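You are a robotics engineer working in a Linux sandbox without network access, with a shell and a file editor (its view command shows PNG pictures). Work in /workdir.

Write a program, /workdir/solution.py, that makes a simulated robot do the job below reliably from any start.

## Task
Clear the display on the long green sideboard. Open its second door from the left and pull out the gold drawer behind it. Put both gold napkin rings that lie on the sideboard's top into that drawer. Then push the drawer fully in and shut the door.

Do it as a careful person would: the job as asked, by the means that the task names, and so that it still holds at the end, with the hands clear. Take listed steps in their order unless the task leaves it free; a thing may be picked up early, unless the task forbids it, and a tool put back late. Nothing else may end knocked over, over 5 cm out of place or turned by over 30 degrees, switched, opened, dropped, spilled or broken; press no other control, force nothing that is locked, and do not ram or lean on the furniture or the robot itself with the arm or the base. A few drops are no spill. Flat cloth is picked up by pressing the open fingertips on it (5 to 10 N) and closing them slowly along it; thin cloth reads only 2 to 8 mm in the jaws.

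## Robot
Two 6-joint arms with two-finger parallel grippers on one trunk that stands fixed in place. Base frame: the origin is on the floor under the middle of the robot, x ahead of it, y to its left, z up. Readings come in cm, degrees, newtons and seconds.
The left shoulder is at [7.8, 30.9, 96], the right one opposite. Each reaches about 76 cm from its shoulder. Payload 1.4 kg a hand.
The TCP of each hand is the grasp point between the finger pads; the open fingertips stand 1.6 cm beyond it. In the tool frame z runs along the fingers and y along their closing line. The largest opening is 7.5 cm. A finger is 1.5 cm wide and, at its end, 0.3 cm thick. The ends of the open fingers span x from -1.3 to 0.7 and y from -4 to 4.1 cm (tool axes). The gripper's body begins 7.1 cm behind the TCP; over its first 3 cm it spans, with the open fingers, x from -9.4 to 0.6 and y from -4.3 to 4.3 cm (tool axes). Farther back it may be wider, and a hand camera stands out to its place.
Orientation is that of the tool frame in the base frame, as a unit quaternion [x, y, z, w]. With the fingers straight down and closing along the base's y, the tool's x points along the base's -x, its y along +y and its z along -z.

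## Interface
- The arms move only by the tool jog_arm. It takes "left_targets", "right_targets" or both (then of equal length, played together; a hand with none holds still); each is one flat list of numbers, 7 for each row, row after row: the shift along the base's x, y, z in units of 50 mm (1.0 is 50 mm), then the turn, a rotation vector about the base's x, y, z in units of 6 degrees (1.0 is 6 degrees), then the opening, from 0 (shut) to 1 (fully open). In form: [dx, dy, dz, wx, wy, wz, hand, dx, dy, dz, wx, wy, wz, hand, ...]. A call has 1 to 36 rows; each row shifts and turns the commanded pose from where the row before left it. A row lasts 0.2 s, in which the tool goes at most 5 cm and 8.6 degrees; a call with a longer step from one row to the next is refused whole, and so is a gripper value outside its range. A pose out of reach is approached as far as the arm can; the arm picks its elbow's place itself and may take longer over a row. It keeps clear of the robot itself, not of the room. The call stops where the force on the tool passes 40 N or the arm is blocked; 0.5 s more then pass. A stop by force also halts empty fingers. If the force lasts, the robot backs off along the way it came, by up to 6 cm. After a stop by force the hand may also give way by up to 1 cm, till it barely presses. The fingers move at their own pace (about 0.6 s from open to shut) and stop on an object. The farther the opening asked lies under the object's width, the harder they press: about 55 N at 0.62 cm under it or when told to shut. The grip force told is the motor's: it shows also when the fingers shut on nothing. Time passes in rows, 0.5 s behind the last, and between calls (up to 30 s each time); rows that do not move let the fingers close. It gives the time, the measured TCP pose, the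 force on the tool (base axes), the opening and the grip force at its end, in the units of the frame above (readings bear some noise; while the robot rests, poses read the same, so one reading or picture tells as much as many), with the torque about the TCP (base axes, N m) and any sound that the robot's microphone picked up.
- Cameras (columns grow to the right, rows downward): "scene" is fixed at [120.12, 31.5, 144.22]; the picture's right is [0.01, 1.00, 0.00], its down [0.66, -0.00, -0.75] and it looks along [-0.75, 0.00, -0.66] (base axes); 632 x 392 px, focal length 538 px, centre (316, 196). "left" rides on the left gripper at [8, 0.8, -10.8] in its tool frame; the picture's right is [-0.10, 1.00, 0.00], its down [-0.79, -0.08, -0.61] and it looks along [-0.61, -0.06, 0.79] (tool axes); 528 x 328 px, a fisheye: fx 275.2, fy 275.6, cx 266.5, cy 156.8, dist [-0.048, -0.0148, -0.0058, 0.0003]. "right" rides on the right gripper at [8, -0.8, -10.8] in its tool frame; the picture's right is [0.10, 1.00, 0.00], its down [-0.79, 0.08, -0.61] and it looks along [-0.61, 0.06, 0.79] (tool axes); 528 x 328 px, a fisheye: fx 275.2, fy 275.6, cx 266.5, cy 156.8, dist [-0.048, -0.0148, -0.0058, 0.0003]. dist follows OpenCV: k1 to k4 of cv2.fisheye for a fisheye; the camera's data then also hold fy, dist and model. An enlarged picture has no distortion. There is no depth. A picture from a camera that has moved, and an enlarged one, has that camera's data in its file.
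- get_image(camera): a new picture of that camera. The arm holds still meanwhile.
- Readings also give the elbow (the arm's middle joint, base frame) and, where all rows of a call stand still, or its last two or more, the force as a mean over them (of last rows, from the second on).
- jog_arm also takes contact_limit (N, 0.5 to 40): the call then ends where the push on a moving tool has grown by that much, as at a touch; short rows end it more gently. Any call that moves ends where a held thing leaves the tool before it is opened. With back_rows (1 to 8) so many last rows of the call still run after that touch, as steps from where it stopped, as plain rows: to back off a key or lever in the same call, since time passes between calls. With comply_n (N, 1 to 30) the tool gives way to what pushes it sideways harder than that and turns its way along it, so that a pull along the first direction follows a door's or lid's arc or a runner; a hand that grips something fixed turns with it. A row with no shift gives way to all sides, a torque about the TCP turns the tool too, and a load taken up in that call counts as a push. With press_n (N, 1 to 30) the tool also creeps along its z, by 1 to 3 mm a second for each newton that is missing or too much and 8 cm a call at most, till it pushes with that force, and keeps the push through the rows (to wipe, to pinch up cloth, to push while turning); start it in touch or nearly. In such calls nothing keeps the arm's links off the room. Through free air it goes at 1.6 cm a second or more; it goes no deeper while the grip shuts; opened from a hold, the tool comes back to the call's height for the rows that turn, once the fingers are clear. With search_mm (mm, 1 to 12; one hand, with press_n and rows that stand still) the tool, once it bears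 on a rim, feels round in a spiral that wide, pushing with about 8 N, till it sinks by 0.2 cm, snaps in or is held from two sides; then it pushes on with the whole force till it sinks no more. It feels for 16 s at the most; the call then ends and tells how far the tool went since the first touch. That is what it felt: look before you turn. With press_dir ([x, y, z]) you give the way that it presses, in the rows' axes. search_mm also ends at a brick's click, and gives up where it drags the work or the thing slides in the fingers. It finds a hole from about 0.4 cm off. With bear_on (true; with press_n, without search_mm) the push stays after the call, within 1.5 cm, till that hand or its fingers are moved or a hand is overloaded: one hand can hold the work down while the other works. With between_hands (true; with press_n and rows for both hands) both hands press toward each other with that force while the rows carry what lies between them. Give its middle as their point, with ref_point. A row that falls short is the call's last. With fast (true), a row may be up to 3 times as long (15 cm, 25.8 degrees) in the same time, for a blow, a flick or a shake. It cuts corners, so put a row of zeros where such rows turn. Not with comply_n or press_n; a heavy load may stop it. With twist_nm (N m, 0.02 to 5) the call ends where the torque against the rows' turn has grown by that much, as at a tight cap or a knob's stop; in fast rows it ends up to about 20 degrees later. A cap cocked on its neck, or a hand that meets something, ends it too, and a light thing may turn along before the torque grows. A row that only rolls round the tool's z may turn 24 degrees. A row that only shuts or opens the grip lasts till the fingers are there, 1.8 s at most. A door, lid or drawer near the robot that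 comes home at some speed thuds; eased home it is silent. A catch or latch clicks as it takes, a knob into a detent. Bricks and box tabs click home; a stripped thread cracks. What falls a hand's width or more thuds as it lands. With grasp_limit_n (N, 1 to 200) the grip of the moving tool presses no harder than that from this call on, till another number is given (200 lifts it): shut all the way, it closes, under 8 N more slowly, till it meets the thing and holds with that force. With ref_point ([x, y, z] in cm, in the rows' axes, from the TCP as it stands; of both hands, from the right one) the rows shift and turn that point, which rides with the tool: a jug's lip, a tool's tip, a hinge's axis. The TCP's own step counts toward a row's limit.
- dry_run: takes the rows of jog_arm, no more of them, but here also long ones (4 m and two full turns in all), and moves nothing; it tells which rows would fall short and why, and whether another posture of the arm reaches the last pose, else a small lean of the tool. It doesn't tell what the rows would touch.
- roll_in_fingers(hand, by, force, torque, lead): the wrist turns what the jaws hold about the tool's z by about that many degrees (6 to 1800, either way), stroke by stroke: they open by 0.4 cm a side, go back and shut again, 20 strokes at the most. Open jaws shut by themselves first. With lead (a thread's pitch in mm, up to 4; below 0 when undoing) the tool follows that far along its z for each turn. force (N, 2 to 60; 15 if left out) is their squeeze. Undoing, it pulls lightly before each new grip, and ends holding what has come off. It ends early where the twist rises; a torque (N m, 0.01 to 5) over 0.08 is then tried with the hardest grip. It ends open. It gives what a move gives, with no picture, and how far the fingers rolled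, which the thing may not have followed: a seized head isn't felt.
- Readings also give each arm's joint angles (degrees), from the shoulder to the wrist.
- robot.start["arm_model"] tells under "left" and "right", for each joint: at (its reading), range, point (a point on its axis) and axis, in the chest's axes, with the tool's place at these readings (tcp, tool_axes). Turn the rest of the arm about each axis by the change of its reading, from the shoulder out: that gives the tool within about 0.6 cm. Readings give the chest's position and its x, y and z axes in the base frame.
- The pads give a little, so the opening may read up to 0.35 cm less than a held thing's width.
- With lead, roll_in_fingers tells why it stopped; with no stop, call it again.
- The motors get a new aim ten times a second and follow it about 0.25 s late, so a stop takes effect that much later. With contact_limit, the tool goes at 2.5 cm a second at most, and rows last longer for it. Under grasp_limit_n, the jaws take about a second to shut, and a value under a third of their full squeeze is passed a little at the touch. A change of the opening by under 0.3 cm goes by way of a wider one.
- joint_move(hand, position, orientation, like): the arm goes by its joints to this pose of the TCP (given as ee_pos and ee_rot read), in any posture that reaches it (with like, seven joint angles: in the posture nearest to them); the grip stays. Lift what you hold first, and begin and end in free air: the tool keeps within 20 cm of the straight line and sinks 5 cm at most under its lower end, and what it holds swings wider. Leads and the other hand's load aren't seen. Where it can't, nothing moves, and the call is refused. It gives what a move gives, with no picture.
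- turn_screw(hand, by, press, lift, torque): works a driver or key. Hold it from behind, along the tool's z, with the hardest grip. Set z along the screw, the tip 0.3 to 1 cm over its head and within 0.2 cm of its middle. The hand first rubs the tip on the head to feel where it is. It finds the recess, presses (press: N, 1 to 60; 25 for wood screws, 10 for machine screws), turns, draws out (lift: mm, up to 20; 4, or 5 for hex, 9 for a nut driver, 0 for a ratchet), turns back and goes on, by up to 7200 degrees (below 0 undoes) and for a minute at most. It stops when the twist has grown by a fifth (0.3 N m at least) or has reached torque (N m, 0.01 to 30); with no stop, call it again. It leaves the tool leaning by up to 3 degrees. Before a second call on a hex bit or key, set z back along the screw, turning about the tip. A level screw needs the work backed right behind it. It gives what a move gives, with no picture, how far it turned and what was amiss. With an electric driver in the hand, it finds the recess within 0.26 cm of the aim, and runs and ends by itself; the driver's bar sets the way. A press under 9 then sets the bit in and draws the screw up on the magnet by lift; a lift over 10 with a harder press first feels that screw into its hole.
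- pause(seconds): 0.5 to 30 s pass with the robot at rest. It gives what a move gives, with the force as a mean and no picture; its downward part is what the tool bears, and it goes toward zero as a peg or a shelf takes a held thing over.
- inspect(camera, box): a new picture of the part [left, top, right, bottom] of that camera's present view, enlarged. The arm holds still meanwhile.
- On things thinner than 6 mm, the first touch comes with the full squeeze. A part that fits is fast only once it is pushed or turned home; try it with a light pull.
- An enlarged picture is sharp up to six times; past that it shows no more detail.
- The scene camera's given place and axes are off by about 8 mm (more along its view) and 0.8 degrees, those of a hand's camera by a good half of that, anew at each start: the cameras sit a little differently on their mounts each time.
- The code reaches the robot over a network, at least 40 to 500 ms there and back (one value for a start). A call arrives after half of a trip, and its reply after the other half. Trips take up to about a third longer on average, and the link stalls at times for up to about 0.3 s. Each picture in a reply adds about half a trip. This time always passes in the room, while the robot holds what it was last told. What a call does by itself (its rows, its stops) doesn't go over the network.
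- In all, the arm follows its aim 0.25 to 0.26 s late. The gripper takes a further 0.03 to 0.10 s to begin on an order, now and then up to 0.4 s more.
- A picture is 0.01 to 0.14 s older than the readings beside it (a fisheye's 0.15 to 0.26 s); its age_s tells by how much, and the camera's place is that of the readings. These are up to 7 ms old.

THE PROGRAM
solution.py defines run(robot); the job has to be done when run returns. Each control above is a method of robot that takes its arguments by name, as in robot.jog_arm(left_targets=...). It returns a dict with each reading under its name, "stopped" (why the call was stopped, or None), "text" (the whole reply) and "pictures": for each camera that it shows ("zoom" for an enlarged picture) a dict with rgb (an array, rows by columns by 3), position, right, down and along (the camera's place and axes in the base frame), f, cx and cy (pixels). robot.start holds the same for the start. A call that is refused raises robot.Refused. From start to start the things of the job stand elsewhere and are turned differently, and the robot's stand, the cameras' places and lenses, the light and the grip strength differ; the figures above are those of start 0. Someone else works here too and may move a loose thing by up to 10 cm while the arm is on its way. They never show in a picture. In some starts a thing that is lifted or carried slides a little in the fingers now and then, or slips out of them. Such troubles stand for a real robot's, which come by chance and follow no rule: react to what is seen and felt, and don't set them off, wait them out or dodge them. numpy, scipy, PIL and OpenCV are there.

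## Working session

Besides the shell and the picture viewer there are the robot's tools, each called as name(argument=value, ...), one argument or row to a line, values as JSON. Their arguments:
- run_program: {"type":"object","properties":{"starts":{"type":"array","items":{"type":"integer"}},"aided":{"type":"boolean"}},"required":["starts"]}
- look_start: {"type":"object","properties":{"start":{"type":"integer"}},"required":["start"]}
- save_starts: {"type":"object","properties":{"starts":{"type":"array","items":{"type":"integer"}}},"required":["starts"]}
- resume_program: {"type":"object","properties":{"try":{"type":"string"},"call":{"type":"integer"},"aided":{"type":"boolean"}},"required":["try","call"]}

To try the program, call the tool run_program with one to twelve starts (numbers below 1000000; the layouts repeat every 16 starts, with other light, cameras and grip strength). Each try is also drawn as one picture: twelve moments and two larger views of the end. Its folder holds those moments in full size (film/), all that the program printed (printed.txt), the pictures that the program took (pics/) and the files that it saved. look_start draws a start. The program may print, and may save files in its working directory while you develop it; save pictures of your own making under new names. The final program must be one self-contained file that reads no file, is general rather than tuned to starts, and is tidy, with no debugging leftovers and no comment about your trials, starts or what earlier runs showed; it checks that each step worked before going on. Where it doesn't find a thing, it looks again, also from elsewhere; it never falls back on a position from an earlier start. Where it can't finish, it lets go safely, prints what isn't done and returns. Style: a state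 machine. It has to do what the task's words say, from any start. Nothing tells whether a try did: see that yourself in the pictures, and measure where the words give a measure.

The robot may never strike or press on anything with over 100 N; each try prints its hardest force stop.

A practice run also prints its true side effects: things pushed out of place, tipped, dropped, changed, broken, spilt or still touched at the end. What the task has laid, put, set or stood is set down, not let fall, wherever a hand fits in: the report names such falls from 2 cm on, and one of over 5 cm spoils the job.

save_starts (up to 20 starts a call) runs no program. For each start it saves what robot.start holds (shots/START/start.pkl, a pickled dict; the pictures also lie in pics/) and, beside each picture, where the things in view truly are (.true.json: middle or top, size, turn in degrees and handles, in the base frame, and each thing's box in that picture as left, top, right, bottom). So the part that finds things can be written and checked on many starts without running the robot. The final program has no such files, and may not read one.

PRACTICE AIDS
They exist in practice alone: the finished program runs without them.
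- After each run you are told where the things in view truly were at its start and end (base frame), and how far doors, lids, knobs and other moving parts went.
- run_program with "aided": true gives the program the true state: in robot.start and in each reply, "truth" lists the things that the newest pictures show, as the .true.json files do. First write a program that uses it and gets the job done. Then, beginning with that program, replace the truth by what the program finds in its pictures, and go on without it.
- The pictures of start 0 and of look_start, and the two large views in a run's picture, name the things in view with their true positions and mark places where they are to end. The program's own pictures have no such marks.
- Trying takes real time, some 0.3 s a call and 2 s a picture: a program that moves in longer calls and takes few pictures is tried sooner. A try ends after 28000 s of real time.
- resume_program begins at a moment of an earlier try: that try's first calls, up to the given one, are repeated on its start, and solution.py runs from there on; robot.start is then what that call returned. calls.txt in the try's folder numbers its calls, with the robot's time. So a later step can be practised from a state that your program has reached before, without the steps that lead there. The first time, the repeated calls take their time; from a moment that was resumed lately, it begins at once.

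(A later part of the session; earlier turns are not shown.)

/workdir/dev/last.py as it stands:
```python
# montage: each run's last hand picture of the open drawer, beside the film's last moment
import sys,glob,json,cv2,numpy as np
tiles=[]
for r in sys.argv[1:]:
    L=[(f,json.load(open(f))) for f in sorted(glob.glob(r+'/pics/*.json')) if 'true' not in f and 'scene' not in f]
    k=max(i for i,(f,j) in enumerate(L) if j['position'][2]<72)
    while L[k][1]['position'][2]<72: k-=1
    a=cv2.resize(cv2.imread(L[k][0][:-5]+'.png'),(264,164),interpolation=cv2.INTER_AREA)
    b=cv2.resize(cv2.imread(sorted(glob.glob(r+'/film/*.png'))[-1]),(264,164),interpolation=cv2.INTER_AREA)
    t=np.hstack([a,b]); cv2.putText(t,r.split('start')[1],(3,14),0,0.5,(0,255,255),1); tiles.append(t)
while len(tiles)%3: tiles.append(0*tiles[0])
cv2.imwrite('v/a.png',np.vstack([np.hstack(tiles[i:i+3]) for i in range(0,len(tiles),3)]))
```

run_program(
  starts=[20000,31009,42018,53027,64036,75045,86054,97063,108072,119081,130090,141099],
)

```text
start 20000: the program ran to its end; ended at 293 s after 148 calls; force stops 0; side effects: none; picture: runs/031_start20000/film.png
truly, at the start (base frame, cm): second sideboard door middle [57.3, 61.7, 48.4], turned to 0.0 degrees (shut 0.0, open 100.0); napkin ring middle [34.4, 69.8, 77.2], turned -10.0 degrees; napkin ring middle [27.8, 76.1, 77.2], turned 69.0 degrees
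truly, at the end (base frame, cm): second sideboard door middle [57.3, 61.7, 48.4], turned to -0.0 degrees (shut 0.0, open 100.0)
truly, parts that move: second sideboard door turns from 0 (shut) to 100 (open) degrees: 0 at the start, 0 to 83.1 on the way, -0 at the end; first sideboard door turns from 0 (shut) to 108 (open) degrees: 0 at the start, 0 to 0 on the way, 0 at the end; napkin drawer slides from 0 (shut) to 280 (open) mm: 0 at the start, 0 to 0 on the way, 0 at the end; coaster drawer slides from 0 (shut) to 280 (open) mm: 0 at the start, 0 to 211.3 on the way, -0 at the end; left lamp price tag turns from -2 (shut) to 150 (open) degrees: -0 at the start, -0 to -0 on the way, -0 at the end
stow_ring: the left arm was stopped (stopped in row 4 (left hand): the held thing left the tool; the commanded pose is now the measured one)
The job is done.

start 31009: the program ran to its end; ended at 286 s after 142 calls; force stops 0; side effects: none; picture: runs/031_start31009/film.png
truly, at the start (base frame, cm): second sideboard door middle [62.9, 31.3, 48.4], turned to 0.0 degrees (shut 0.0, open 100.0); napkin ring middle [67.1, 40.8, 77.2], turned -19.0 degrees; napkin ring middle [55.8, 57.9, 77.2], turned -105.0 degrees
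truly, at the end (base frame, cm): second sideboard door middle [62.9, 31.3, 48.4], turned to -0.0 degrees (shut 0.0, open 100.0)
truly, parts that move: second sideboard door turns from 0 (shut) to 100 (open) degrees: 0 at the start, 0 to 89.6 on the way, -0 at the end; first sideboard door turns from 0 (shut) to 108 (open) degrees: 0 at the start, 0 to 0 on the way, 0 at the end; napkin drawer slides from 0 (shut) to 280 (open) mm: 0 at the start, 0 to 0 on the way, 0 at the end; coaster drawer slides from 0 (shut) to 280 (open) mm: 0 at the start, 0 to 239.1 on the way, -0 at the end; left lamp price tag turns from -2 (shut) to 150 (open) degrees: -0 at the start, -0 to -0 on the way, -0 at the end
The job is done.

start 42018: the program ran to its end; ended at 298 s after 143 calls; force stops 0; side effects: none; picture: runs/031_start42018/film.png
truly, at the start (base frame, cm): second sideboard door middle [55.8, 10.1, 48.4], turned to 0.0 degrees (shut 0.0, open 100.0); napkin ring middle [55.2, 29.1, 77.2], turned 59.0 degrees; napkin ring middle [37.4, 38.0, 77.2], turned -140.0 degrees; small marble obelisk middle [51.8, 42.9, 80.5], turned -45.0 degrees; left lamp price tag middle [43.7, 57.0, 111.6], turned to -0.0 degrees (shut -2.0, open 150.0)
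truly, at the end (base frame, cm): second sideboard door middle [55.8, 10.1, 48.4], turned to -0.0 degrees (shut 0.0, open 100.0); coaster drawer middle [71.2, 27.5, 64.8], slid to -0.0 (shut 0.0, open 28.0); napkin ring middle [63.5, 25.5, 65.2], turned 28.0 degrees; napkin ring middle [69.4, 21.7, 65.2], turned 165.0 degrees; left marble lamp middle [39.6, 61.1, 114.3], turned -45.0 degrees; left lamp price tag middle [43.7, 57.0, 111.6], turned to -0.0 degrees (shut -2.0, open 150.0); small marble obelisk middle [51.8, 42.9, 80.5], turned -45.0 degrees; marble coaster middle [54.4, 33.2, 64.4], turned -45.0 degrees
truly, parts that move: second sideboard door turns from 0 (shut) to 100 (open) degrees: 0 at the start, 0 to 85.2 on the way, -0 at the end; left lamp price tag turns from -2 (shut) to 150 (open) degrees: -0 at the start, -0 to -0 on the way, -0 at the end; first sideboard door turns from 0 (shut) to 108 (open) degrees: 0 at the start, 0 to 0 on the way, 0 at the end; coaster drawer slides from 0 (shut) to 280 (open) mm: 0 at the start, 0 to 246.4 on the way, -0 at the end; napkin drawer slides from 0 (shut) to 280 (open) mm: 0 at the start, 0 to 0 on the way, 0 at the end; left marble lamp knob turns from 0 (shut) to 90 (open) degrees: 90 at the start, 90 to 90 on the way, 90 at the end
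The job is done.

start 53027: the program ran to its end; ended at 328 s after 135 calls; force stops 0; side effects: none; picture: runs/031_start53027/film.png
truly, at the start (base frame, cm): second sideboard door middle [55.8, 3.1, 48.4], turned to 0.0 degrees (shut 0.0, open 100.0); napkin ring middle [60.4, 14.4, 77.2], turned -127.0 degrees; napkin ring middle [50.3, 17.2, 77.2], turned -36.0 degrees; small marble obelisk middle [58.8, 36.1, 80.5], turned -45.0 degrees; left marble lamp middle [39.6, 54.0, 114.3], turned -45.0 degrees; tall glass vase middle [77.3, 20.6, 97.1], turned -45.0 degrees
truly, at the end (base frame, cm): second sideboard door middle [55.8, 3.1, 48.4], turned to -0.0 degrees (shut 0.0, open 100.0); coaster drawer middle [71.2, 20.4, 64.8], slid to -0.0 (shut 0.0, open 28.0); napkin ring middle [65.6, 9.1, 65.2], turned 166.0 degrees; napkin ring middle [63.3, 15.6, 65.2], turned -57.0 degrees; left marble lamp middle [39.6, 54.0, 114.3], turned -45.0 degrees; small marble obelisk middle [58.8, 36.1, 80.5], turned -45.0 degrees; marble coaster middle [54.4, 26.2, 64.4], turned -45.0 degrees
truly, parts that move: second sideboard door turns from 0 (shut) to 100 (open) degrees: 0 at the start, 0 to 88.9 on the way, -0 at the end; first sideboard door turns from 0 (shut) to 108 (open) degrees: 0 at the start, 0 to 0 on the way, 0 at the end; left lamp price tag turns from -2 (shut) to 150 (open) degrees: -0 at the start, -0 to -0 on the way, -0 at the end; coaster drawer slides from 0 (shut) to 280 (open) mm: 0 at the start, 0 to 239.4 on the way, -0 at the end; napkin drawer slides from 0 (shut) to 280 (open) mm: 0 at the start, 0 to 0 on the way, 0 at the end
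The job is done.

start 64036: the program ran to its end; ended at 283 s after 141 calls; force stops 0; side effects: none; picture: runs/031_start64036/film.png
truly, at the start (base frame, cm): second sideboard door middle [55.8, 3.1, 48.4], turned to 0.0 degrees (shut 0.0, open 100.0); napkin ring middle [63.0, 12.2, 77.2], turned 92.0 degrees; napkin ring middle [41.5, 21.3, 77.2], turned 48.0 degrees; small marble obelisk middle [58.3, 35.7, 80.5], turned -45.0 degrees; left marble lamp middle [39.6, 54.0, 114.3], turned -45.0 degrees; left lamp price tag middle [43.7, 50.0, 111.6], turned to -0.0 degrees (shut -2.0, open 150.0)
truly, at the end (base frame, cm): second sideboard door middle [55.8, 3.1, 48.4], turned to -0.0 degrees (shut 0.0, open 100.0); coaster drawer middle [71.2, 20.4, 64.8], slid to -0.0 (shut 0.0, open 28.0); napkin ring middle [68.5, 13.7, 65.2], turned 49.0 degrees; napkin ring middle [63.3, 16.7, 65.2], turned 24.0 degrees; left marble lamp middle [39.6, 54.0, 114.3], turned -45.0 degrees; left lamp price tag middle [43.7, 50.0, 111.6], turned to -0.0 degrees (shut -2.0, open 150.0); small marble obelisk middle [58.3, 35.7, 80.5], turned -45.0 degrees; marble coaster middle [54.4, 26.2, 64.4], turned -45.0 degrees
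truly, parts that move: second sideboard door turns from 0 (shut) to 100 (open) degrees: 0 at the start, 0 to 88.8 on the way, -0 at the end; left lamp price tag turns from -2 (shut) to 150 (open) degrees: -0 at the start, -0 to -0 on the way, -0 at the end; first sideboard door turns from 0 (shut) to 108 (open) degrees: 0 at the start, 0 to 0 on the way, 0 at the end; coaster drawer slides from 0 (shut) to 280 (open) mm: 0 at the start, 0 to 236.4 on the way, -0 at the end; napkin drawer slides from 0 (shut) to 280 (open) mm: 0 at the start, 0 to 0 on the way, 0 at the end
The job is done.

start 75045: the program ran to its end; ended at 276 s after 143 calls; force stops 0; side effects: none; picture: runs/031_start75045/film.png
truly, at the start (base frame, cm): second sideboard door middle [62.9, 31.3, 48.4], turned to 0.0 degrees (shut 0.0, open 100.0); napkin ring middle [61.0, 51.6, 77.2], turned -98.0 degrees; napkin ring middle [54.7, 58.9, 77.2], turned 11.0 degrees
truly, at the end (base frame, cm): second sideboard door middle [62.9, 31.3, 48.4], turned to -0.0 degrees (shut 0.0, open 100.0)
truly, parts that move: second sideboard door turns from 0 (shut) to 100 (open) degrees: 0 at the start, 0 to 89.7 on the way, -0 at the end; first sideboard door turns from 0 (shut) to 108 (open) degrees: 0 at the start, 0 to 0 on the way, 0 at the end; coaster drawer slides from 0 (shut) to 280 (open) mm: 0 at the start, 0 to 237.5 on the way, -0 at the end; left lamp price tag turns from -2 (shut) to 150 (open) degrees: -0 at the start, -0 to -0 on the way, -0 at the end; napkin drawer slides from 0 (shut) to 280 (open) mm: 0 at the start, 0 to 0 on the way, 0 at the end; third sideboard door turns from 0 (shut) to 100 (open) degrees: 0 at the start, 0 to 0 on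 the way, 0 at the end
The job is done.

start 86054: the program ran to its end; ended at 341 s after 140 calls; force stops 0; side effects: none; picture: runs/031_start86054/film.png
truly, at the start (base frame, cm): second sideboard door middle [62.9, 17.2, 48.4], turned to 0.0 degrees (shut 0.0, open 100.0); napkin ring middle [55.9, 28.4, 77.2], turned -112.0 degrees; napkin ring middle [52.0, 46.7, 77.2], turned -55.0 degrees; small marble obelisk middle [53.5, 55.4, 80.5], turned -45.0 degrees; left marble lamp middle [46.7, 68.2, 114.3], turned -45.0 degrees; left lamp price tag middle [50.7, 64.1, 111.6], turned to -0.0 degrees (shut -2.0, open 150.0)
truly, at the end (base frame, cm): second sideboard door middle [62.9, 17.2, 48.4], turned to -0.0 degrees (shut 0.0, open 100.0); small marble obelisk middle [53.5, 55.4, 80.5], turned -45.0 degrees; left marble lamp middle [46.7, 68.2, 114.3], turned -45.0 degrees; left lamp price tag middle [50.7, 64.1, 111.6], turned to -0.0 degrees (shut -2.0, open 150.0)
truly, parts that move: second sideboard door turns from 0 (shut) to 100 (open) degrees: 0 at the start, 0 to 90.1 on the way, -0 at the end; left lamp price tag turns from -2 (shut) to 150 (open) degrees: -0 at the start, -0 to -0 on the way, -0 at the end; first sideboard door turns from 0 (shut) to 108 (open) degrees: 0 at the start, 0 to 0 on the way, 0 at the end; coaster drawer slides from 0 (shut) to 280 (open) mm: 0 at the start, 0 to 233.5 on the way, -0 at the end; napkin drawer slides from 0 (shut) to 280 (open) mm: 0 at the start, 0 to 0 on the way, 0 at the end; third sideboard door turns from 0 (shut) to 100 (open) degrees: 0 at the start, 0 to 0 on the way, 0 at the end
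The job is done.

start 97063: the program ran to its end; ended at 297 s after 139 calls; force stops 0; side effects: none; picture: runs/031_start97063/film.png
truly, at the start (base frame, cm): second sideboard door middle [62.9, 17.2, 48.4], turned to 0.0 degrees (shut 0.0, open 100.0); napkin ring middle [61.4, 24.5, 77.2], turned -140.0 degrees; napkin ring middle [57.5, 40.5, 77.2], turned 6.0 degrees
truly, at the end (base frame, cm): second sideboard door middle [62.9, 17.2, 48.4], turned to -0.0 degrees (shut 0.0, open 100.0); left marble lamp middle [46.7, 68.2, 114.3], turned -45.0 degrees
truly, parts that move: second sideboard door turns from 0 (shut) to 100 (open) degrees: 0 at the start, 0 to 91.1 on the way, -0 at the end; first sideboard door turns from 0 (shut) to 108 (open) degrees: 0 at the start, 0 to 0 on the way, 0 at the end; coaster drawer slides from 0 (shut) to 280 (open) mm: 0 at the start, 0 to 230.6 on the way, -0 at the end; left lamp price tag turns from -2 (shut) to 150 (open) degrees: -0 at the start, -0 to -0 on the way, -0 at the end; napkin drawer slides from 0 (shut) to 280 (open) mm: 0 at the start, 0 to 0 on the way, 0 at the end; third sideboard door turns from 0 (shut) to 100 (open) degrees: 0 at the start, 0 to 0 on the way, 0 at the end
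The job is done.

start 108072: the program ran to its end; ended at 279 s after 131 calls; force stops 0; side effects: none; picture: runs/031_start108072/film.png
truly, at the start (base frame, cm): second sideboard door middle [62.9, 24.3, 48.4], turned to 0.0 degrees (shut 0.0, open 100.0); napkin ring middle [62.3, 43.5, 77.2], turned -145.0 degrees; napkin ring middle [53.3, 52.5, 77.2], turned 69.0 degrees; small marble obelisk middle [55.1, 60.9, 80.5], turned -45.0 degrees; left marble lamp middle [46.7, 75.2, 114.3], turned -45.0 degrees; left lamp price tag middle [50.7, 71.2, 111.6], turned to -0.0 degrees (shut -2.0, open 150.0)
truly, at the end (base frame, cm): second sideboard door middle [62.9, 24.3, 48.4], turned to 0.0 degrees (shut 0.0, open 100.0); small marble obelisk middle [55.1, 60.9, 80.5], turned -45.0 degrees
truly, parts that move: second sideboard door turns from 0 (shut) to 100 (open) degrees: 0 at the start, 0 to 88.5 on the way, 0 at the end; left lamp price tag turns from -2 (shut) to 150 (open) degrees: -0 at the start, -0 to -0 on the way, -0 at the end; first sideboard door turns from 0 (shut) to 108 (open) degrees: 0 at the start, 0 to 0 on the way, 0 at the end; napkin drawer slides from 0 (shut) to 280 (open) mm: 0 at the start, 0 to 0 on the way, 0 at the end; coaster drawer slides from 0 (shut) to 280 (open) mm: 0 at the start, 0 to 237.9 on the way, -0 at the end; third sideboard door turns from 0 (shut) to 100 (open) degrees: 0 at the start, 0 to 0 on the way, 0 at the end
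The job is done.

start 119081: the program ran to its end; ended at 336 s after 166 calls; force stops 0; side effects: none; picture: runs/031_start119081/film.png
truly, at the start (base frame, cm): second sideboard door middle [52.3, 46.7, 48.4], turned to 0.0 degrees (shut 0.0, open 100.0); napkin ring middle [35.1, 61.0, 77.2], turned 141.0 degrees; napkin ring middle [26.6, 64.3, 77.2], turned 42.0 degrees; small marble obelisk middle [17.2, 67.0, 80.5], turned 0.0 degrees; tall glass vase middle [55.1, 74.3, 97.1], turned 0.0 degrees; left marble lamp middle [4.8, 71.2, 114.3], turned 0.0 degrees
truly, at the end (base frame, cm): second sideboard door middle [52.3, 46.7, 48.4], turned to -0.0 degrees (shut 0.0, open 100.0); small marble obelisk middle [17.2, 67.0, 80.5], turned 0.0 degrees; left marble lamp middle [4.8, 71.2, 114.3], turned 0.0 degrees
truly, parts that move: second sideboard door turns from 0 (shut) to 100 (open) degrees: 0 at the start, 0 to 87.7 on the way, -0 at the end; first sideboard door turns from 0 (shut) to 108 (open) degrees: 0 at the start, 0 to 0 on the way, 0 at the end; left lamp price tag turns from -2 (shut) to 150 (open) degrees: -0 at the start, -0 to -0 on the way, -0 at the end; coaster drawer slides from 0 (shut) to 280 (open) mm: 0 at the start, 0 to 231.3 on the way, 0.6 at the end; napkin drawer slides from 0 (shut) to 280 (open) mm: 0 at the start, 0 to 0 on the way, 0 at the end; third sideboard door turns from 0 (shut) to 100 (open) degrees: 0 at the start, 0 to 0 on the way, 0 at the end
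stow_ring: the left arm was stopped (stopped in row 8 (left hand): the held thing left the tool; the commanded pose is now the measured one)
The job is done.

start 130090: the program ran to its end; ended at 341 s after 175 calls; force stops 0; side effects: none; picture: runs/031_start130090/film.png
truly, at the start (base frame, cm): second sideboard door middle [66.7, -2.3, 48.4], turned to 0.0 degrees (shut 0.0, open 100.0); napkin ring middle [73.6, 2.0, 77.2], turned 128.0 degrees; napkin ring middle [78.8, 27.2, 77.2], turned -45.0 degrees
truly, at the end (base frame, cm): second sideboard door middle [66.7, -2.3, 48.4], turned to -0.0 degrees (shut 0.0, open 100.0); coaster drawer middle [89.8, -0.9, 64.8], slid to -0.0 (shut 0.0, open 28.0); napkin ring middle [79.7, 1.8, 65.2], turned 151.0 degrees; napkin ring middle [83.0, -5.6, 65.2], turned -98.0 degrees
truly, parts that move: second sideboard door turns from 0 (shut) to 100 (open) degrees: 0 at the start, 0 to 89.1 on the way, -0 at the end; first sideboard door turns from 0 (shut) to 108 (open) degrees: 0 at the start, 0 to 0 on the way, 0 at the end; coaster drawer slides from 0 (shut) to 280 (open) mm: 0 at the start, 0 to 223 on the way, -0 at the end; napkin drawer slides from 0 (shut) to 280 (open) mm: 0 at the start, 0 to 0 on the way, 0 at the end; left lamp price tag turns from -2 (shut) to 150 (open) degrees: -0 at the start, -0 to -0 on the way, -0 at the end; third sideboard door turns from 0 (shut) to 100 (open) degrees: 0 at the start, 0 to 0 on the way, 0 at the end
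pull_drawer: the fingers missed the knob
The job is done.

start 141099: the program ran to its end; ended at 336 s after 139 calls; force stops 0; side effects: none; picture: runs/031_start141099/film.png
truly, at the start (base frame, cm): second sideboard door middle [59.4, 27.8, 48.4], turned to 0.0 degrees (shut 0.0, open 100.0); napkin ring middle [72.3, 27.9, 77.2], turned 138.0 degrees; napkin ring middle [61.0, 41.9, 77.2], turned 31.0 degrees
truly, at the end (base frame, cm): second sideboard door middle [59.4, 27.8, 48.4], turned to -0.0 degrees (shut 0.0, open 100.0)
truly, parts that move: second sideboard door turns from 0 (shut) to 100 (open) degrees: 0 at the start, 0 to 90 on the way, -0 at the end; first sideboard door turns from 0 (shut) to 108 (open) degrees: 0 at the start, 0 to 0 on the way, 0 at the end; napkin drawer slides from 0 (shut) to 280 (open) mm: 0 at the start, 0 to 0 on the way, 0 at the end; coaster drawer slides from 0 (shut) to 280 (open) mm: 0 at the start, 0 to 238.6 on the way, -0 at the end; left lamp price tag turns from -2 (shut) to 150 (open) degrees: -0 at the start, -0 to -0 on the way, -0 at the end
The job is done.
```

```bash
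cd /workdir && python3 dev/last.py runs/031_* && for r in 20000 119081; do ls runs/031_start$r/pics/*.png | xargs -n1 basename | tr '\n' ' '; echo; done
```

```text
000_left.png 000_right.png 000_scene.png 002_scene.png 007_scene.png 010_left.png 014_left.png 028_left.png 045_left.png 049_left.png 054_left.png 061_left.png 070_left.png 075_left.png 077_left.png 081_left.png 085_left.png 099_left.png 101_left.png 105_left.png 109_left.png 115_left.png 118_left.png 123_left.png 135_left.png 137_left.png 139_scene.png 154_left.png 178_left.png 
000_left.png 000_right.png 000_scene.png 002_scene.png 007_scene.png 011_left.png 014_left.png 018_left.png 031_left.png 048_left.png 052_left.png 056_left.png 067_left.png 082_left.png 087_left.png 089_left.png 093_left.png 097_left.png 100_left.png 103_left.png 108_left.png 115_left.png 119_left.png 122_left.png 134_left.png 136_left.png 140_left.png 143_left.png 155_left.png 157_left.png 159_scene.png 175_left.png 200_left.png 
```

View /workdir/v/a.png

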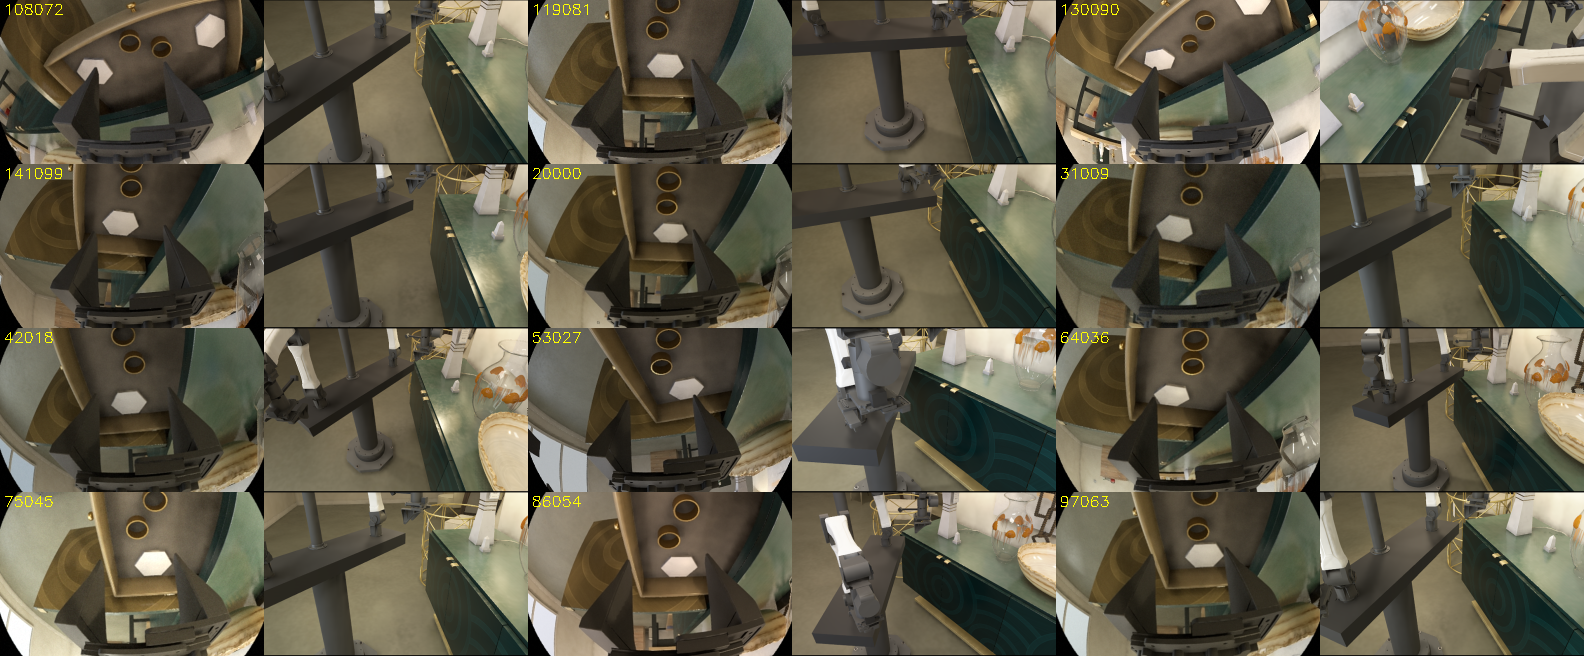

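```bash
cd /workdir && python3 - <<'EOF'
import cv2,numpy as np
F=['runs/031_start20000/pics/%s_left.png'%n for n in ('109','115','118')]+['runs/031_start119081/pics/%s_left.png'%n for n in ('108','115','119')]
T=[]
for f in F:
    a=cv2.resize(cv2.imread(f),(396,246),interpolation=cv2.INTER_AREA); cv2.putText(a,f.split('start')[1],(3,14),0,0.5,(0,255,255),1); T.append(a)
cv2.imwrite('v/b.png',np.vstack([np.hstack(T[i:i+3]) for i in (0,3)]))
EOF
md5sum solution.py
```

```text
2f7a575d622097951d05daffce2c4a10  solution.py
```

View /workdir/v/b.png

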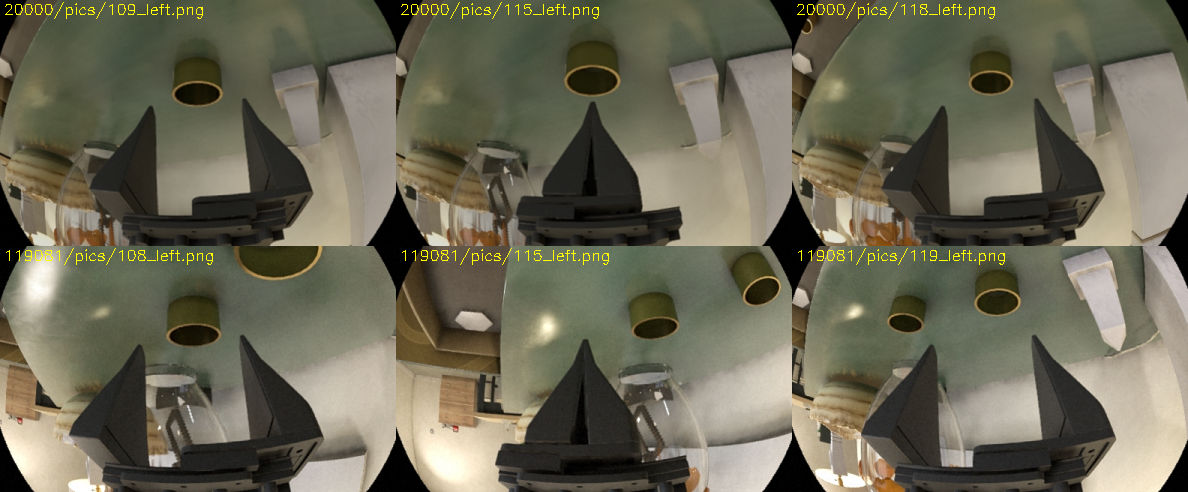

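run_program(
  starts=[152108,163117,174126,185135,296010,307017,418023,529011,640012,751021,862030,973039],
)

```text
start 152108: the program ran to its end; ended at 316 s after 139 calls; force stops 0; side effects: none; picture: runs/032_start152108/film.png
truly, at the start (base frame, cm): second sideboard door middle [62.9, 24.3, 48.4], turned to 0.0 degrees (shut 0.0, open 100.0); napkin ring middle [58.2, 48.2, 77.2], turned -159.0 degrees; napkin ring middle [48.8, 53.3, 77.2], turned 141.0 degrees
truly, at the end (base frame, cm): second sideboard door middle [62.9, 24.3, 48.4], turned to 0.0 degrees (shut 0.0, open 100.0); small marble obelisk middle [54.9, 61.0, 80.5], turned -45.0 degrees
truly, parts that move: second sideboard door turns from 0 (shut) to 100 (open) degrees: 0 at the start, 0 to 89.6 on the way, 0 at the end; first sideboard door turns from 0 (shut) to 108 (open) degrees: 0 at the start, 0 to 0 on the way, 0 at the end; napkin drawer slides from 0 (shut) to 280 (open) mm: 0 at the start, 0 to 0 on the way, 0 at the end; coaster drawer slides from 0 (shut) to 280 (open) mm: 0 at the start, 0 to 238.8 on the way, -0 at the end; left lamp price tag turns from -2 (shut) to 150 (open) degrees: -0 at the start, -0 to -0 on the way, -0 at the end
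The job is done.

start 163117: the program ran to its end; ended at 316 s after 152 calls; force stops 0; side effects: none; picture: runs/032_start163117/film.png
truly, at the start (base frame, cm): second sideboard door middle [62.9, 17.2, 48.4], turned to 0.0 degrees (shut 0.0, open 100.0); napkin ring middle [71.3, 26.0, 77.2], turned 42.0 degrees; napkin ring middle [70.6, 16.8, 77.2], turned -65.0 degrees; small marble obelisk middle [66.7, 42.2, 80.5], turned -45.0 degrees
truly, at the end (base frame, cm): second sideboard door middle [62.9, 17.2, 48.4], turned to -0.0 degrees (shut 0.0, open 100.0); left marble lamp middle [46.7, 68.2, 114.3], turned -45.0 degrees
truly, parts that move: second sideboard door turns from 0 (shut) to 100 (open) degrees: 0 at the start, 0 to 89 on the way, -0 at the end; first sideboard door turns from 0 (shut) to 108 (open) degrees: 0 at the start, 0 to 0 on the way, 0 at the end; napkin drawer slides from 0 (shut) to 280 (open) mm: 0 at the start, 0 to 0 on the way, 0 at the end; coaster drawer slides from 0 (shut) to 280 (open) mm: 0 at the start, 0 to 235.1 on the way, -0 at the end; left lamp price tag turns from -2 (shut) to 150 (open) degrees: -0 at the start, -0 to -0 on the way, -0 at the end
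The job is done.

start 174126: the program ran to its end; ended at 337 s after 153 calls; force stops 0; side effects: none; picture: runs/032_start174126/film.png
truly, at the start (base frame, cm): second sideboard door middle [62.9, 24.3, 48.4], turned to 0.0 degrees (shut 0.0, open 100.0); napkin ring middle [61.9, 40.4, 77.2], turned -154.0 degrees; napkin ring middle [50.3, 53.2, 77.2], turned -31.0 degrees; small marble obelisk middle [52.5, 63.4, 80.5], turned -45.0 degrees; left marble lamp middle [46.7, 75.2, 114.3], turned -45.0 degrees; left lamp price tag middle [50.7, 71.2, 111.6], turned to -0.0 degrees (shut -2.0, open 150.0)
truly, at the end (base frame, cm): second sideboard door middle [62.9, 24.3, 48.4], turned to -0.0 degrees (shut 0.0, open 100.0); small marble obelisk middle [52.5, 63.4, 80.5], turned -45.0 degrees
truly, parts that move: second sideboard door turns from 0 (shut) to 100 (open) degrees: 0 at the start, 0 to 89 on the way, -0 at the end; left lamp price tag turns from -2 (shut) to 150 (open) degrees: -0 at the start, -0 to -0 on the way, -0 at the end; first sideboard door turns from 0 (shut) to 108 (open) degrees: 0 at the start, 0 to 0 on the way, 0 at the end; napkin drawer slides from 0 (shut) to 280 (open) mm: 0 at the start, 0 to 0 on the way, 0 at the end; coaster drawer slides from 0 (shut) to 280 (open) mm: 0 at the start, 0 to 239.7 on the way, 0.4 at the end
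stow_ring: the left arm was stopped (stopped in row 9 (left hand): the held thing left the tool; the commanded pose is now the measured one)
The job is done.

start 185135: the program ran to its end; ended at 299 s after 142 calls; force stops 0; side effects: none; picture: runs/032_start185135/film.png
truly, at the start (base frame, cm): second sideboard door middle [55.8, 10.1, 48.4], turned to 0.0 degrees (shut 0.0, open 100.0); napkin ring middle [66.4, 13.6, 77.2], turned -26.0 degrees; napkin ring middle [56.3, 14.4, 77.2], turned 63.0 degrees; small marble obelisk middle [61.0, 33.7, 80.5], turned -45.0 degrees; tall glass vase middle [77.3, 27.7, 97.1], turned -45.0 degrees; left marble lamp middle [39.6, 61.1, 114.3], turned -45.0 degrees
truly, at the end (base frame, cm): second sideboard door middle [55.8, 10.1, 48.4], turned to -0.0 degrees (shut 0.0, open 100.0); coaster drawer middle [71.2, 27.5, 64.8], slid to -0.0 (shut 0.0, open 28.0); napkin ring middle [67.1, 15.8, 65.2], turned -111.0 degrees; napkin ring middle [64.6, 22.4, 65.2], turned 51.0 degrees; left marble lamp middle [39.6, 61.1, 114.3], turned -45.0 degrees; small marble obelisk middle [61.0, 33.7, 80.5], turned -45.0 degrees; marble coaster middle [54.4, 33.2, 64.4], turned -45.0 degrees
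truly, parts that move: second sideboard door turns from 0 (shut) to 100 (open) degrees: 0 at the start, 0 to 94 on the way, -0 at the end; first sideboard door turns from 0 (shut) to 108 (open) degrees: 0 at the start, 0 to 0 on the way, 0 at the end; left lamp price tag turns from -2 (shut) to 150 (open) degrees: -0 at the start, -0 to -0 on the way, -0 at the end; coaster drawer slides from 0 (shut) to 280 (open) mm: 0 at the start, 0 to 232.1 on the way, -0 at the end; napkin drawer slides from 0 (shut) to 280 (open) mm: 0 at the start, 0 to 0 on the way, 0 at the end; third sideboard door turns from 0 (shut) to 100 (open) degrees: 0 at the start, 0 to 0 on the way, 0 at the end
The job is done.

start 296010: the program ran to its end; ended at 430 s after 203 calls; force stops 1, the hardest at 40 N; side effects: napkin ring tipped; napkin ring tipped; napkin ring on the floor; napkin ring on the floor; napkin ring was dropped, not set down; napkin ring was dropped, not set down; picture: runs/032_start296010/film.png
truly, at the start (base frame, cm): second sideboard door middle [66.7, -2.3, 48.4], turned to 0.0 degrees (shut 0.0, open 100.0); napkin ring middle [73.6, 2.0, 77.2], turned 128.0 degrees; napkin ring middle [78.8, 27.2, 77.2], turned -45.0 degrees
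truly, at the end (base frame, cm): second sideboard door middle [66.7, -2.3, 48.4], turned to -0.0 degrees (shut 0.0, open 100.0); coaster drawer middle [89.8, -0.9, 64.8], slid to -0.0 (shut 0.0, open 28.0); napkin ring middle [63.4, 0.5, 1.2], turned 25.0 degrees; napkin ring middle [68.2, -19.8, 1.2], turned -90.0 degrees
truly, parts that move: second sideboard door turns from 0 (shut) to 100 (open) degrees: 0 at the start, 0 to 87.7 on the way, -0 at the end; first sideboard door turns from 0 (shut) to 108 (open) degrees: 0 at the start, 0 to 0 on the way, 0 at the end; coaster drawer slides from 0 (shut) to 280 (open) mm: 0 at the start, 0 to 0 on the way, -0 at the end; napkin drawer slides from 0 (shut) to 280 (open) mm: 0 at the start, 0 to 0 on the way, 0 at the end; left lamp price tag turns from -2 (shut) to 150 (open) degrees: -0 at the start, -0 to -0 on the way, -0 at the end; third sideboard door turns from 0 (shut) to 100 (open) degrees: 0 at the start, 0 to 0 on the way, 0 at the end
pull_drawer: the fingers missed the knob
pull_drawer: the fingers missed the knob
pull_drawer: the drawer's knob is not seen
check_ring: the ring is not seen in the drawer from here
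check_ring: the ring is not seen in the drawer from here
The job is done.

start 307017: the program ran to its end; ended at 337 s after 144 calls; force stops 0; side effects: none; picture: runs/032_start307017/film.png
truly, at the start (base frame, cm): second sideboard door middle [52.3, 46.7, 48.4], turned to 0.0 degrees (shut 0.0, open 100.0); napkin ring middle [35.1, 61.0, 77.2], turned 141.0 degrees; napkin ring middle [26.6, 64.3, 77.2], turned 42.0 degrees; small marble obelisk middle [17.2, 67.0, 80.5], turned 0.0 degrees; left marble lamp middle [4.8, 71.2, 114.3], turned 0.0 degrees; tall glass vase middle [55.1, 74.3, 97.1], turned 0.0 degrees
truly, at the end (base frame, cm): second sideboard door middle [52.3, 46.7, 48.4], turned to -0.0 degrees (shut 0.0, open 100.0); small marble obelisk middle [17.2, 67.0, 80.5], turned 0.0 degrees; left marble lamp middle [4.8, 71.2, 114.3], turned 0.0 degrees
truly, parts that move: second sideboard door turns from 0 (shut) to 100 (open) degrees: 0 at the start, 0 to 88.3 on the way, -0 at the end; first sideboard door turns from 0 (shut) to 108 (open) degrees: 0 at the start, 0 to 0 on the way, 0 at the end; coaster drawer slides from 0 (shut) to 280 (open) mm: 0 at the start, 0 to 230.7 on the way, -0 at the end; napkin drawer slides from 0 (shut) to 280 (open) mm: 0 at the start, 0 to 0 on the way, 0 at the end; left lamp price tag turns from -2 (shut) to 150 (open) degrees: -0 at the start, -0 to -0 on the way, -0 at the end; third sideboard door turns from 0 (shut) to 100 (open) degrees: 0 at the start, 0 to 0 on the way, 0 at the end
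The job is done.

start 418023: the program ran to its end; ended at 307 s after 149 calls; force stops 0; side effects: none; picture: runs/032_start418023/film.png
truly, at the start (base frame, cm): second sideboard door middle [62.9, 17.2, 48.4], turned to 0.0 degrees (shut 0.0, open 100.0); napkin ring middle [61.4, 24.5, 77.2], turned -140.0 degrees; napkin ring middle [57.5, 40.5, 77.2], turned 6.0 degrees; left marble lamp middle [46.7, 68.2, 114.3], turned -45.0 degrees
truly, at the end (base frame, cm): second sideboard door middle [62.9, 17.2, 48.4], turned to -0.0 degrees (shut 0.0, open 100.0); left marble lamp middle [46.7, 68.2, 114.3], turned -45.0 degrees
truly, parts that move: second sideboard door turns from 0 (shut) to 100 (open) degrees: 0 at the start, 0 to 89.8 on the way, -0 at the end; first sideboard door turns from 0 (shut) to 108 (open) degrees: 0 at the start, 0 to 0 on the way, 0 at the end; coaster drawer slides from 0 (shut) to 280 (open) mm: 0 at the start, 0 to 232.7 on the way, -0 at the end; left lamp price tag turns from -2 (shut) to 150 (open) degrees: -0 at the start, -0 to -0 on the way, -0 at the end; napkin drawer slides from 0 (shut) to 280 (open) mm: 0 at the start, 0 to 0 on the way, 0 at the end; third sideboard door turns from 0 (shut) to 100 (open) degrees: 0 at the start, 0 to 0 on the way, 0 at the end
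The job is done.

start 529011: the program ran to its end; ended at 306 s after 145 calls; force stops 0; side effects: none; picture: runs/032_start529011/film.png
truly, at the start (base frame, cm): second sideboard door middle [55.8, 3.1, 48.4], turned to 0.0 degrees (shut 0.0, open 100.0); napkin ring middle [60.4, 14.4, 77.2], turned -127.0 degrees; napkin ring middle [50.3, 17.2, 77.2], turned -36.0 degrees; small marble obelisk middle [58.7, 36.2, 80.5], turned -45.0 degrees; left marble lamp middle [39.6, 54.0, 114.3], turned -45.0 degrees; tall glass vase middle [77.3, 20.7, 97.1], turned -45.0 degrees
truly, at the end (base frame, cm): second sideboard door middle [55.8, 3.1, 48.4], turned to -0.0 degrees (shut 0.0, open 100.0); coaster drawer middle [71.2, 20.5, 64.8], slid to -0.0 (shut 0.0, open 28.0); napkin ring middle [67.2, 10.5, 65.2], turned -176.0 degrees; napkin ring middle [62.7, 15.1, 65.2], turned -56.0 degrees; left marble lamp middle [39.6, 54.0, 114.3], turned -45.0 degrees; small marble obelisk middle [58.7, 36.2, 80.5], turned -45.0 degrees; marble coaster middle [54.4, 26.2, 64.4], turned -45.0 degrees
truly, parts that move: second sideboard door turns from 0 (shut) to 100 (open) degrees: 0 at the start, 0 to 87.9 on the way, -0 at the end; first sideboard door turns from 0 (shut) to 108 (open) degrees: 0 at the start, 0 to 0 on the way, 0 at the end; left lamp price tag turns from -2 (shut) to 150 (open) degrees: -0 at the start, -0 to -0 on the way, -0 at the end; coaster drawer slides from 0 (shut) to 280 (open) mm: 0 at the start, 0 to 235.5 on the way, -0 at the end; napkin drawer slides from 0 (shut) to 280 (open) mm: 0 at the start, 0 to 0 on the way, 0 at the end
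The job is done.

start 640012: the program ran to its end; ended at 358 s after 151 calls; force stops 0; side effects: none; picture: runs/032_start640012/film.png
truly, at the start (base frame, cm): second sideboard door middle [62.9, 24.3, 48.4], turned to 0.0 degrees (shut 0.0, open 100.0); napkin ring middle [58.2, 48.2, 77.2], turned -159.0 degrees; napkin ring middle [48.8, 53.3, 77.2], turned 141.0 degrees
truly, at the end (base frame, cm): second sideboard door middle [62.9, 24.3, 48.4], turned to 0.0 degrees (shut 0.0, open 100.0); small marble obelisk middle [54.9, 61.0, 80.5], turned -45.0 degrees
truly, parts that move: second sideboard door turns from 0 (shut) to 100 (open) degrees: 0 at the start, 0 to 89.4 on the way, 0 at the end; first sideboard door turns from 0 (shut) to 108 (open) degrees: 0 at the start, 0 to 0 on the way, 0 at the end; coaster drawer slides from 0 (shut) to 280 (open) mm: 0 at the start, 0 to 238.5 on the way, -0 at the end; napkin drawer slides from 0 (shut) to 280 (open) mm: 0 at the start, 0 to 0 on the way, 0 at the end; left lamp price tag turns from -2 (shut) to 150 (open) degrees: -0 at the start, -0 to -0 on the way, -0 at the end
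stow_ring: the left arm was stopped (stopped in row 4 (left hand): the held thing left the tool; the commanded pose is now the measured one)
The job is done.

start 751021: the program ran to its end; ended at 554 s after 237 calls; force stops 0; side effects: napkin ring tipped; napkin ring was dropped, not set down; napkin ring was dropped, not set down; napkin ring was let fall 13 cm into its place; napkin ring was let fall 13 cm into its place; picture: runs/032_start751021/film.png
truly, at the start (base frame, cm): second sideboard door middle [62.9, 17.2, 48.4], turned to 0.0 degrees (shut 0.0, open 100.0); napkin ring middle [71.3, 26.0, 77.2], turned 42.0 degrees; napkin ring middle [70.6, 16.8, 77.2], turned -65.0 degrees; small marble obelisk middle [66.7, 42.2, 80.5], turned -45.0 degrees
truly, at the end (base frame, cm): second sideboard door middle [62.9, 17.2, 48.4], turned to -0.0 degrees (shut 0.0, open 100.0); left marble lamp middle [46.6, 68.2, 114.3], turned -45.0 degrees; left lamp price tag middle [50.7, 64.1, 111.6], turned to -0.0 degrees (shut -2.0, open 150.0)
truly, parts that move: second sideboard door turns from 0 (shut) to 100 (open) degrees: 0 at the start, 0 to 88.2 on the way, -0 at the end; left lamp price tag turns from -2 (shut) to 150 (open) degrees: -0 at the start, -0 to -0 on the way, -0 at the end; first sideboard door turns from 0 (shut) to 108 (open) degrees: 0 at the start, 0 to 0 on the way, 0 at the end; coaster drawer slides from 0 (shut) to 280 (open) mm: 0 at the start, 0 to 234.5 on the way, -0 at the end; napkin drawer slides from 0 (shut) to 280 (open) mm: 0 at the start, 0 to 0 on the way, 0 at the end
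stow_ring: the left arm was stopped (stopped in row 9 (left hand): the held thing left the tool; the commanded pose is now the measured one)
stow_ring: the left arm was stopped (stopped in row 10 (left hand): the held thing left the tool; the commanded pose is now the measured one)
pick_ring: a ring is out of reach
The job is done.

start 862030: the program ran to its end; ended at 269 s after 140 calls; force stops 0; side effects: none; picture: runs/032_start862030/film.png
truly, at the start (base frame, cm): second sideboard door middle [62.9, 24.3, 48.4], turned to 0.0 degrees (shut 0.0, open 100.0); napkin ring middle [61.9, 40.4, 77.2], turned -154.0 degrees; napkin ring middle [50.3, 53.2, 77.2], turned -31.0 degrees; small marble obelisk middle [52.5, 63.4, 80.5], turned -45.0 degrees; left marble lamp middle [46.7, 75.2, 114.3], turned -45.0 degrees; left lamp price tag middle [50.7, 71.2, 111.6], turned to -0.0 degrees (shut -2.0, open 150.0)
truly, at the end (base frame, cm): second sideboard door middle [62.9, 24.3, 48.4], turned to -0.0 degrees (shut 0.0, open 100.0); small marble obelisk middle [52.5, 63.4, 80.5], turned -45.0 degrees
truly, parts that move: second sideboard door turns from 0 (shut) to 100 (open) degrees: 0 at the start, 0 to 88.7 on the way, -0 at the end; left lamp price tag turns from -2 (shut) to 150 (open) degrees: -0 at the start, -0 to -0 on the way, -0 at the end; first sideboard door turns from 0 (shut) to 108 (open) degrees: 0 at the start, 0 to 0 on the way, 0 at the end; napkin drawer slides from 0 (shut) to 280 (open) mm: 0 at the start, 0 to 0 on the way, 0 at the end; coaster drawer slides from 0 (shut) to 280 (open) mm: 0 at the start, 0 to 239.7 on the way, -0 at the end
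The job is done.

start 973039: the program ran to its end; ended at 300 s after 142 calls; force stops 0; side effects: none; picture: runs/032_start973039/film.png
truly, at the start (base frame, cm): second sideboard door middle [55.8, 10.2, 48.4], turned to 0.0 degrees (shut 0.0, open 100.0); napkin ring middle [66.4, 13.7, 77.2], turned -26.0 degrees; napkin ring middle [56.3, 14.4, 77.2], turned 63.0 degrees; small marble obelisk middle [61.0, 33.8, 80.5], turned -45.0 degrees
truly, at the end (base frame, cm): second sideboard door middle [55.8, 10.2, 48.4], turned to -0.0 degrees (shut 0.0, open 100.0); coaster drawer middle [71.2, 27.5, 64.8], slid to -0.0 (shut 0.0, open 28.0); napkin ring middle [66.3, 15.4, 65.2], turned -107.0 degrees; napkin ring middle [64.1, 22.0, 65.2], turned 50.0 degrees; left marble lamp middle [39.6, 61.1, 114.3], turned -45.0 degrees; left lamp price tag middle [43.6, 57.1, 111.6], turned to -0.0 degrees (shut -2.0, open 150.0); small marble obelisk middle [61.0, 33.8, 80.5], turned -45.0 degrees; marble coaster middle [54.4, 33.3, 64.4], turned -45.0 degrees
truly, parts that move: second sideboard door turns from 0 (shut) to 100 (open) degrees: 0 at the start, 0 to 92.5 on the way, -0 at the end; left lamp price tag turns from -2 (shut) to 150 (open) degrees: -0 at the start, -0 to -0 on the way, -0 at the end; first sideboard door turns from 0 (shut) to 108 (open) degrees: 0 at the start, 0 to 0 on the way, 0 at the end; coaster drawer slides from 0 (shut) to 280 (open) mm: 0 at the start, 0 to 236.4 on the way, -0 at the end; napkin drawer slides from 0 (shut) to 280 (open) mm: 0 at the start, 0 to 0 on the way, 0 at the end
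The job is done.
```

```bash
cd /workdir && cat > dev/pics.py <<'EOF'
# montage of a run's own pictures: pics.py RUN COLS WIDTH from to
import sys,glob,cv2,numpy as np
r,cols,w,a,b=sys.argv[1],*map(int,sys.argv[2:6])
F=[f for f in sorted(glob.glob(r+'/pics/*.png')) if a<=int(f.split('/')[-1][:3])<=b]
T=[]
for f in F:
    t=cv2.resize(cv2.imread(f),(w,w*328//528),interpolation=cv2.INTER_AREA); cv2.putText(t,f.split('/')[-1][:-4],(3,14),0,0.5,(0,255,255),1); T.append(t)
while len(T)%cols: T.append(0*T[0])
cv2.imwrite(sys.argv[6] if len(sys.argv)>6 else 'v/a.png',np.vstack([np.hstack(T[i:i+cols]) for i in range(0,len(T),cols)]))
EOF
ls runs/032_start296010/pics/*.png | xargs -n1 basename | tr '\n' ' '; python3 dev/pics.py runs/032_start296010 4 396 45 128
```

```text
000_left.png 000_right.png 000_scene.png 002_scene.png 007_scene.png 011_left.png 014_left.png 018_left.png 032_left.png 049_left.png 055_right.png 060_right.png 067_right.png 074_right.png 079_right.png 086_right.png 092_right.png 097_right.png 104_right.png 113_right.png 118_right.png 120_right.png 125_left.png 128_left.png 134_left.png 146_left.png 148_left.png 151_left.png 156_left.png 167_left.png 170_left.png 172_scene.png 175_scene.png 178_left.png 181_left.png 185_left.png 188_left.png 191_left.png 194_left.png 198_left.png 201_left.png 218_right.png 239_right.png 
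```

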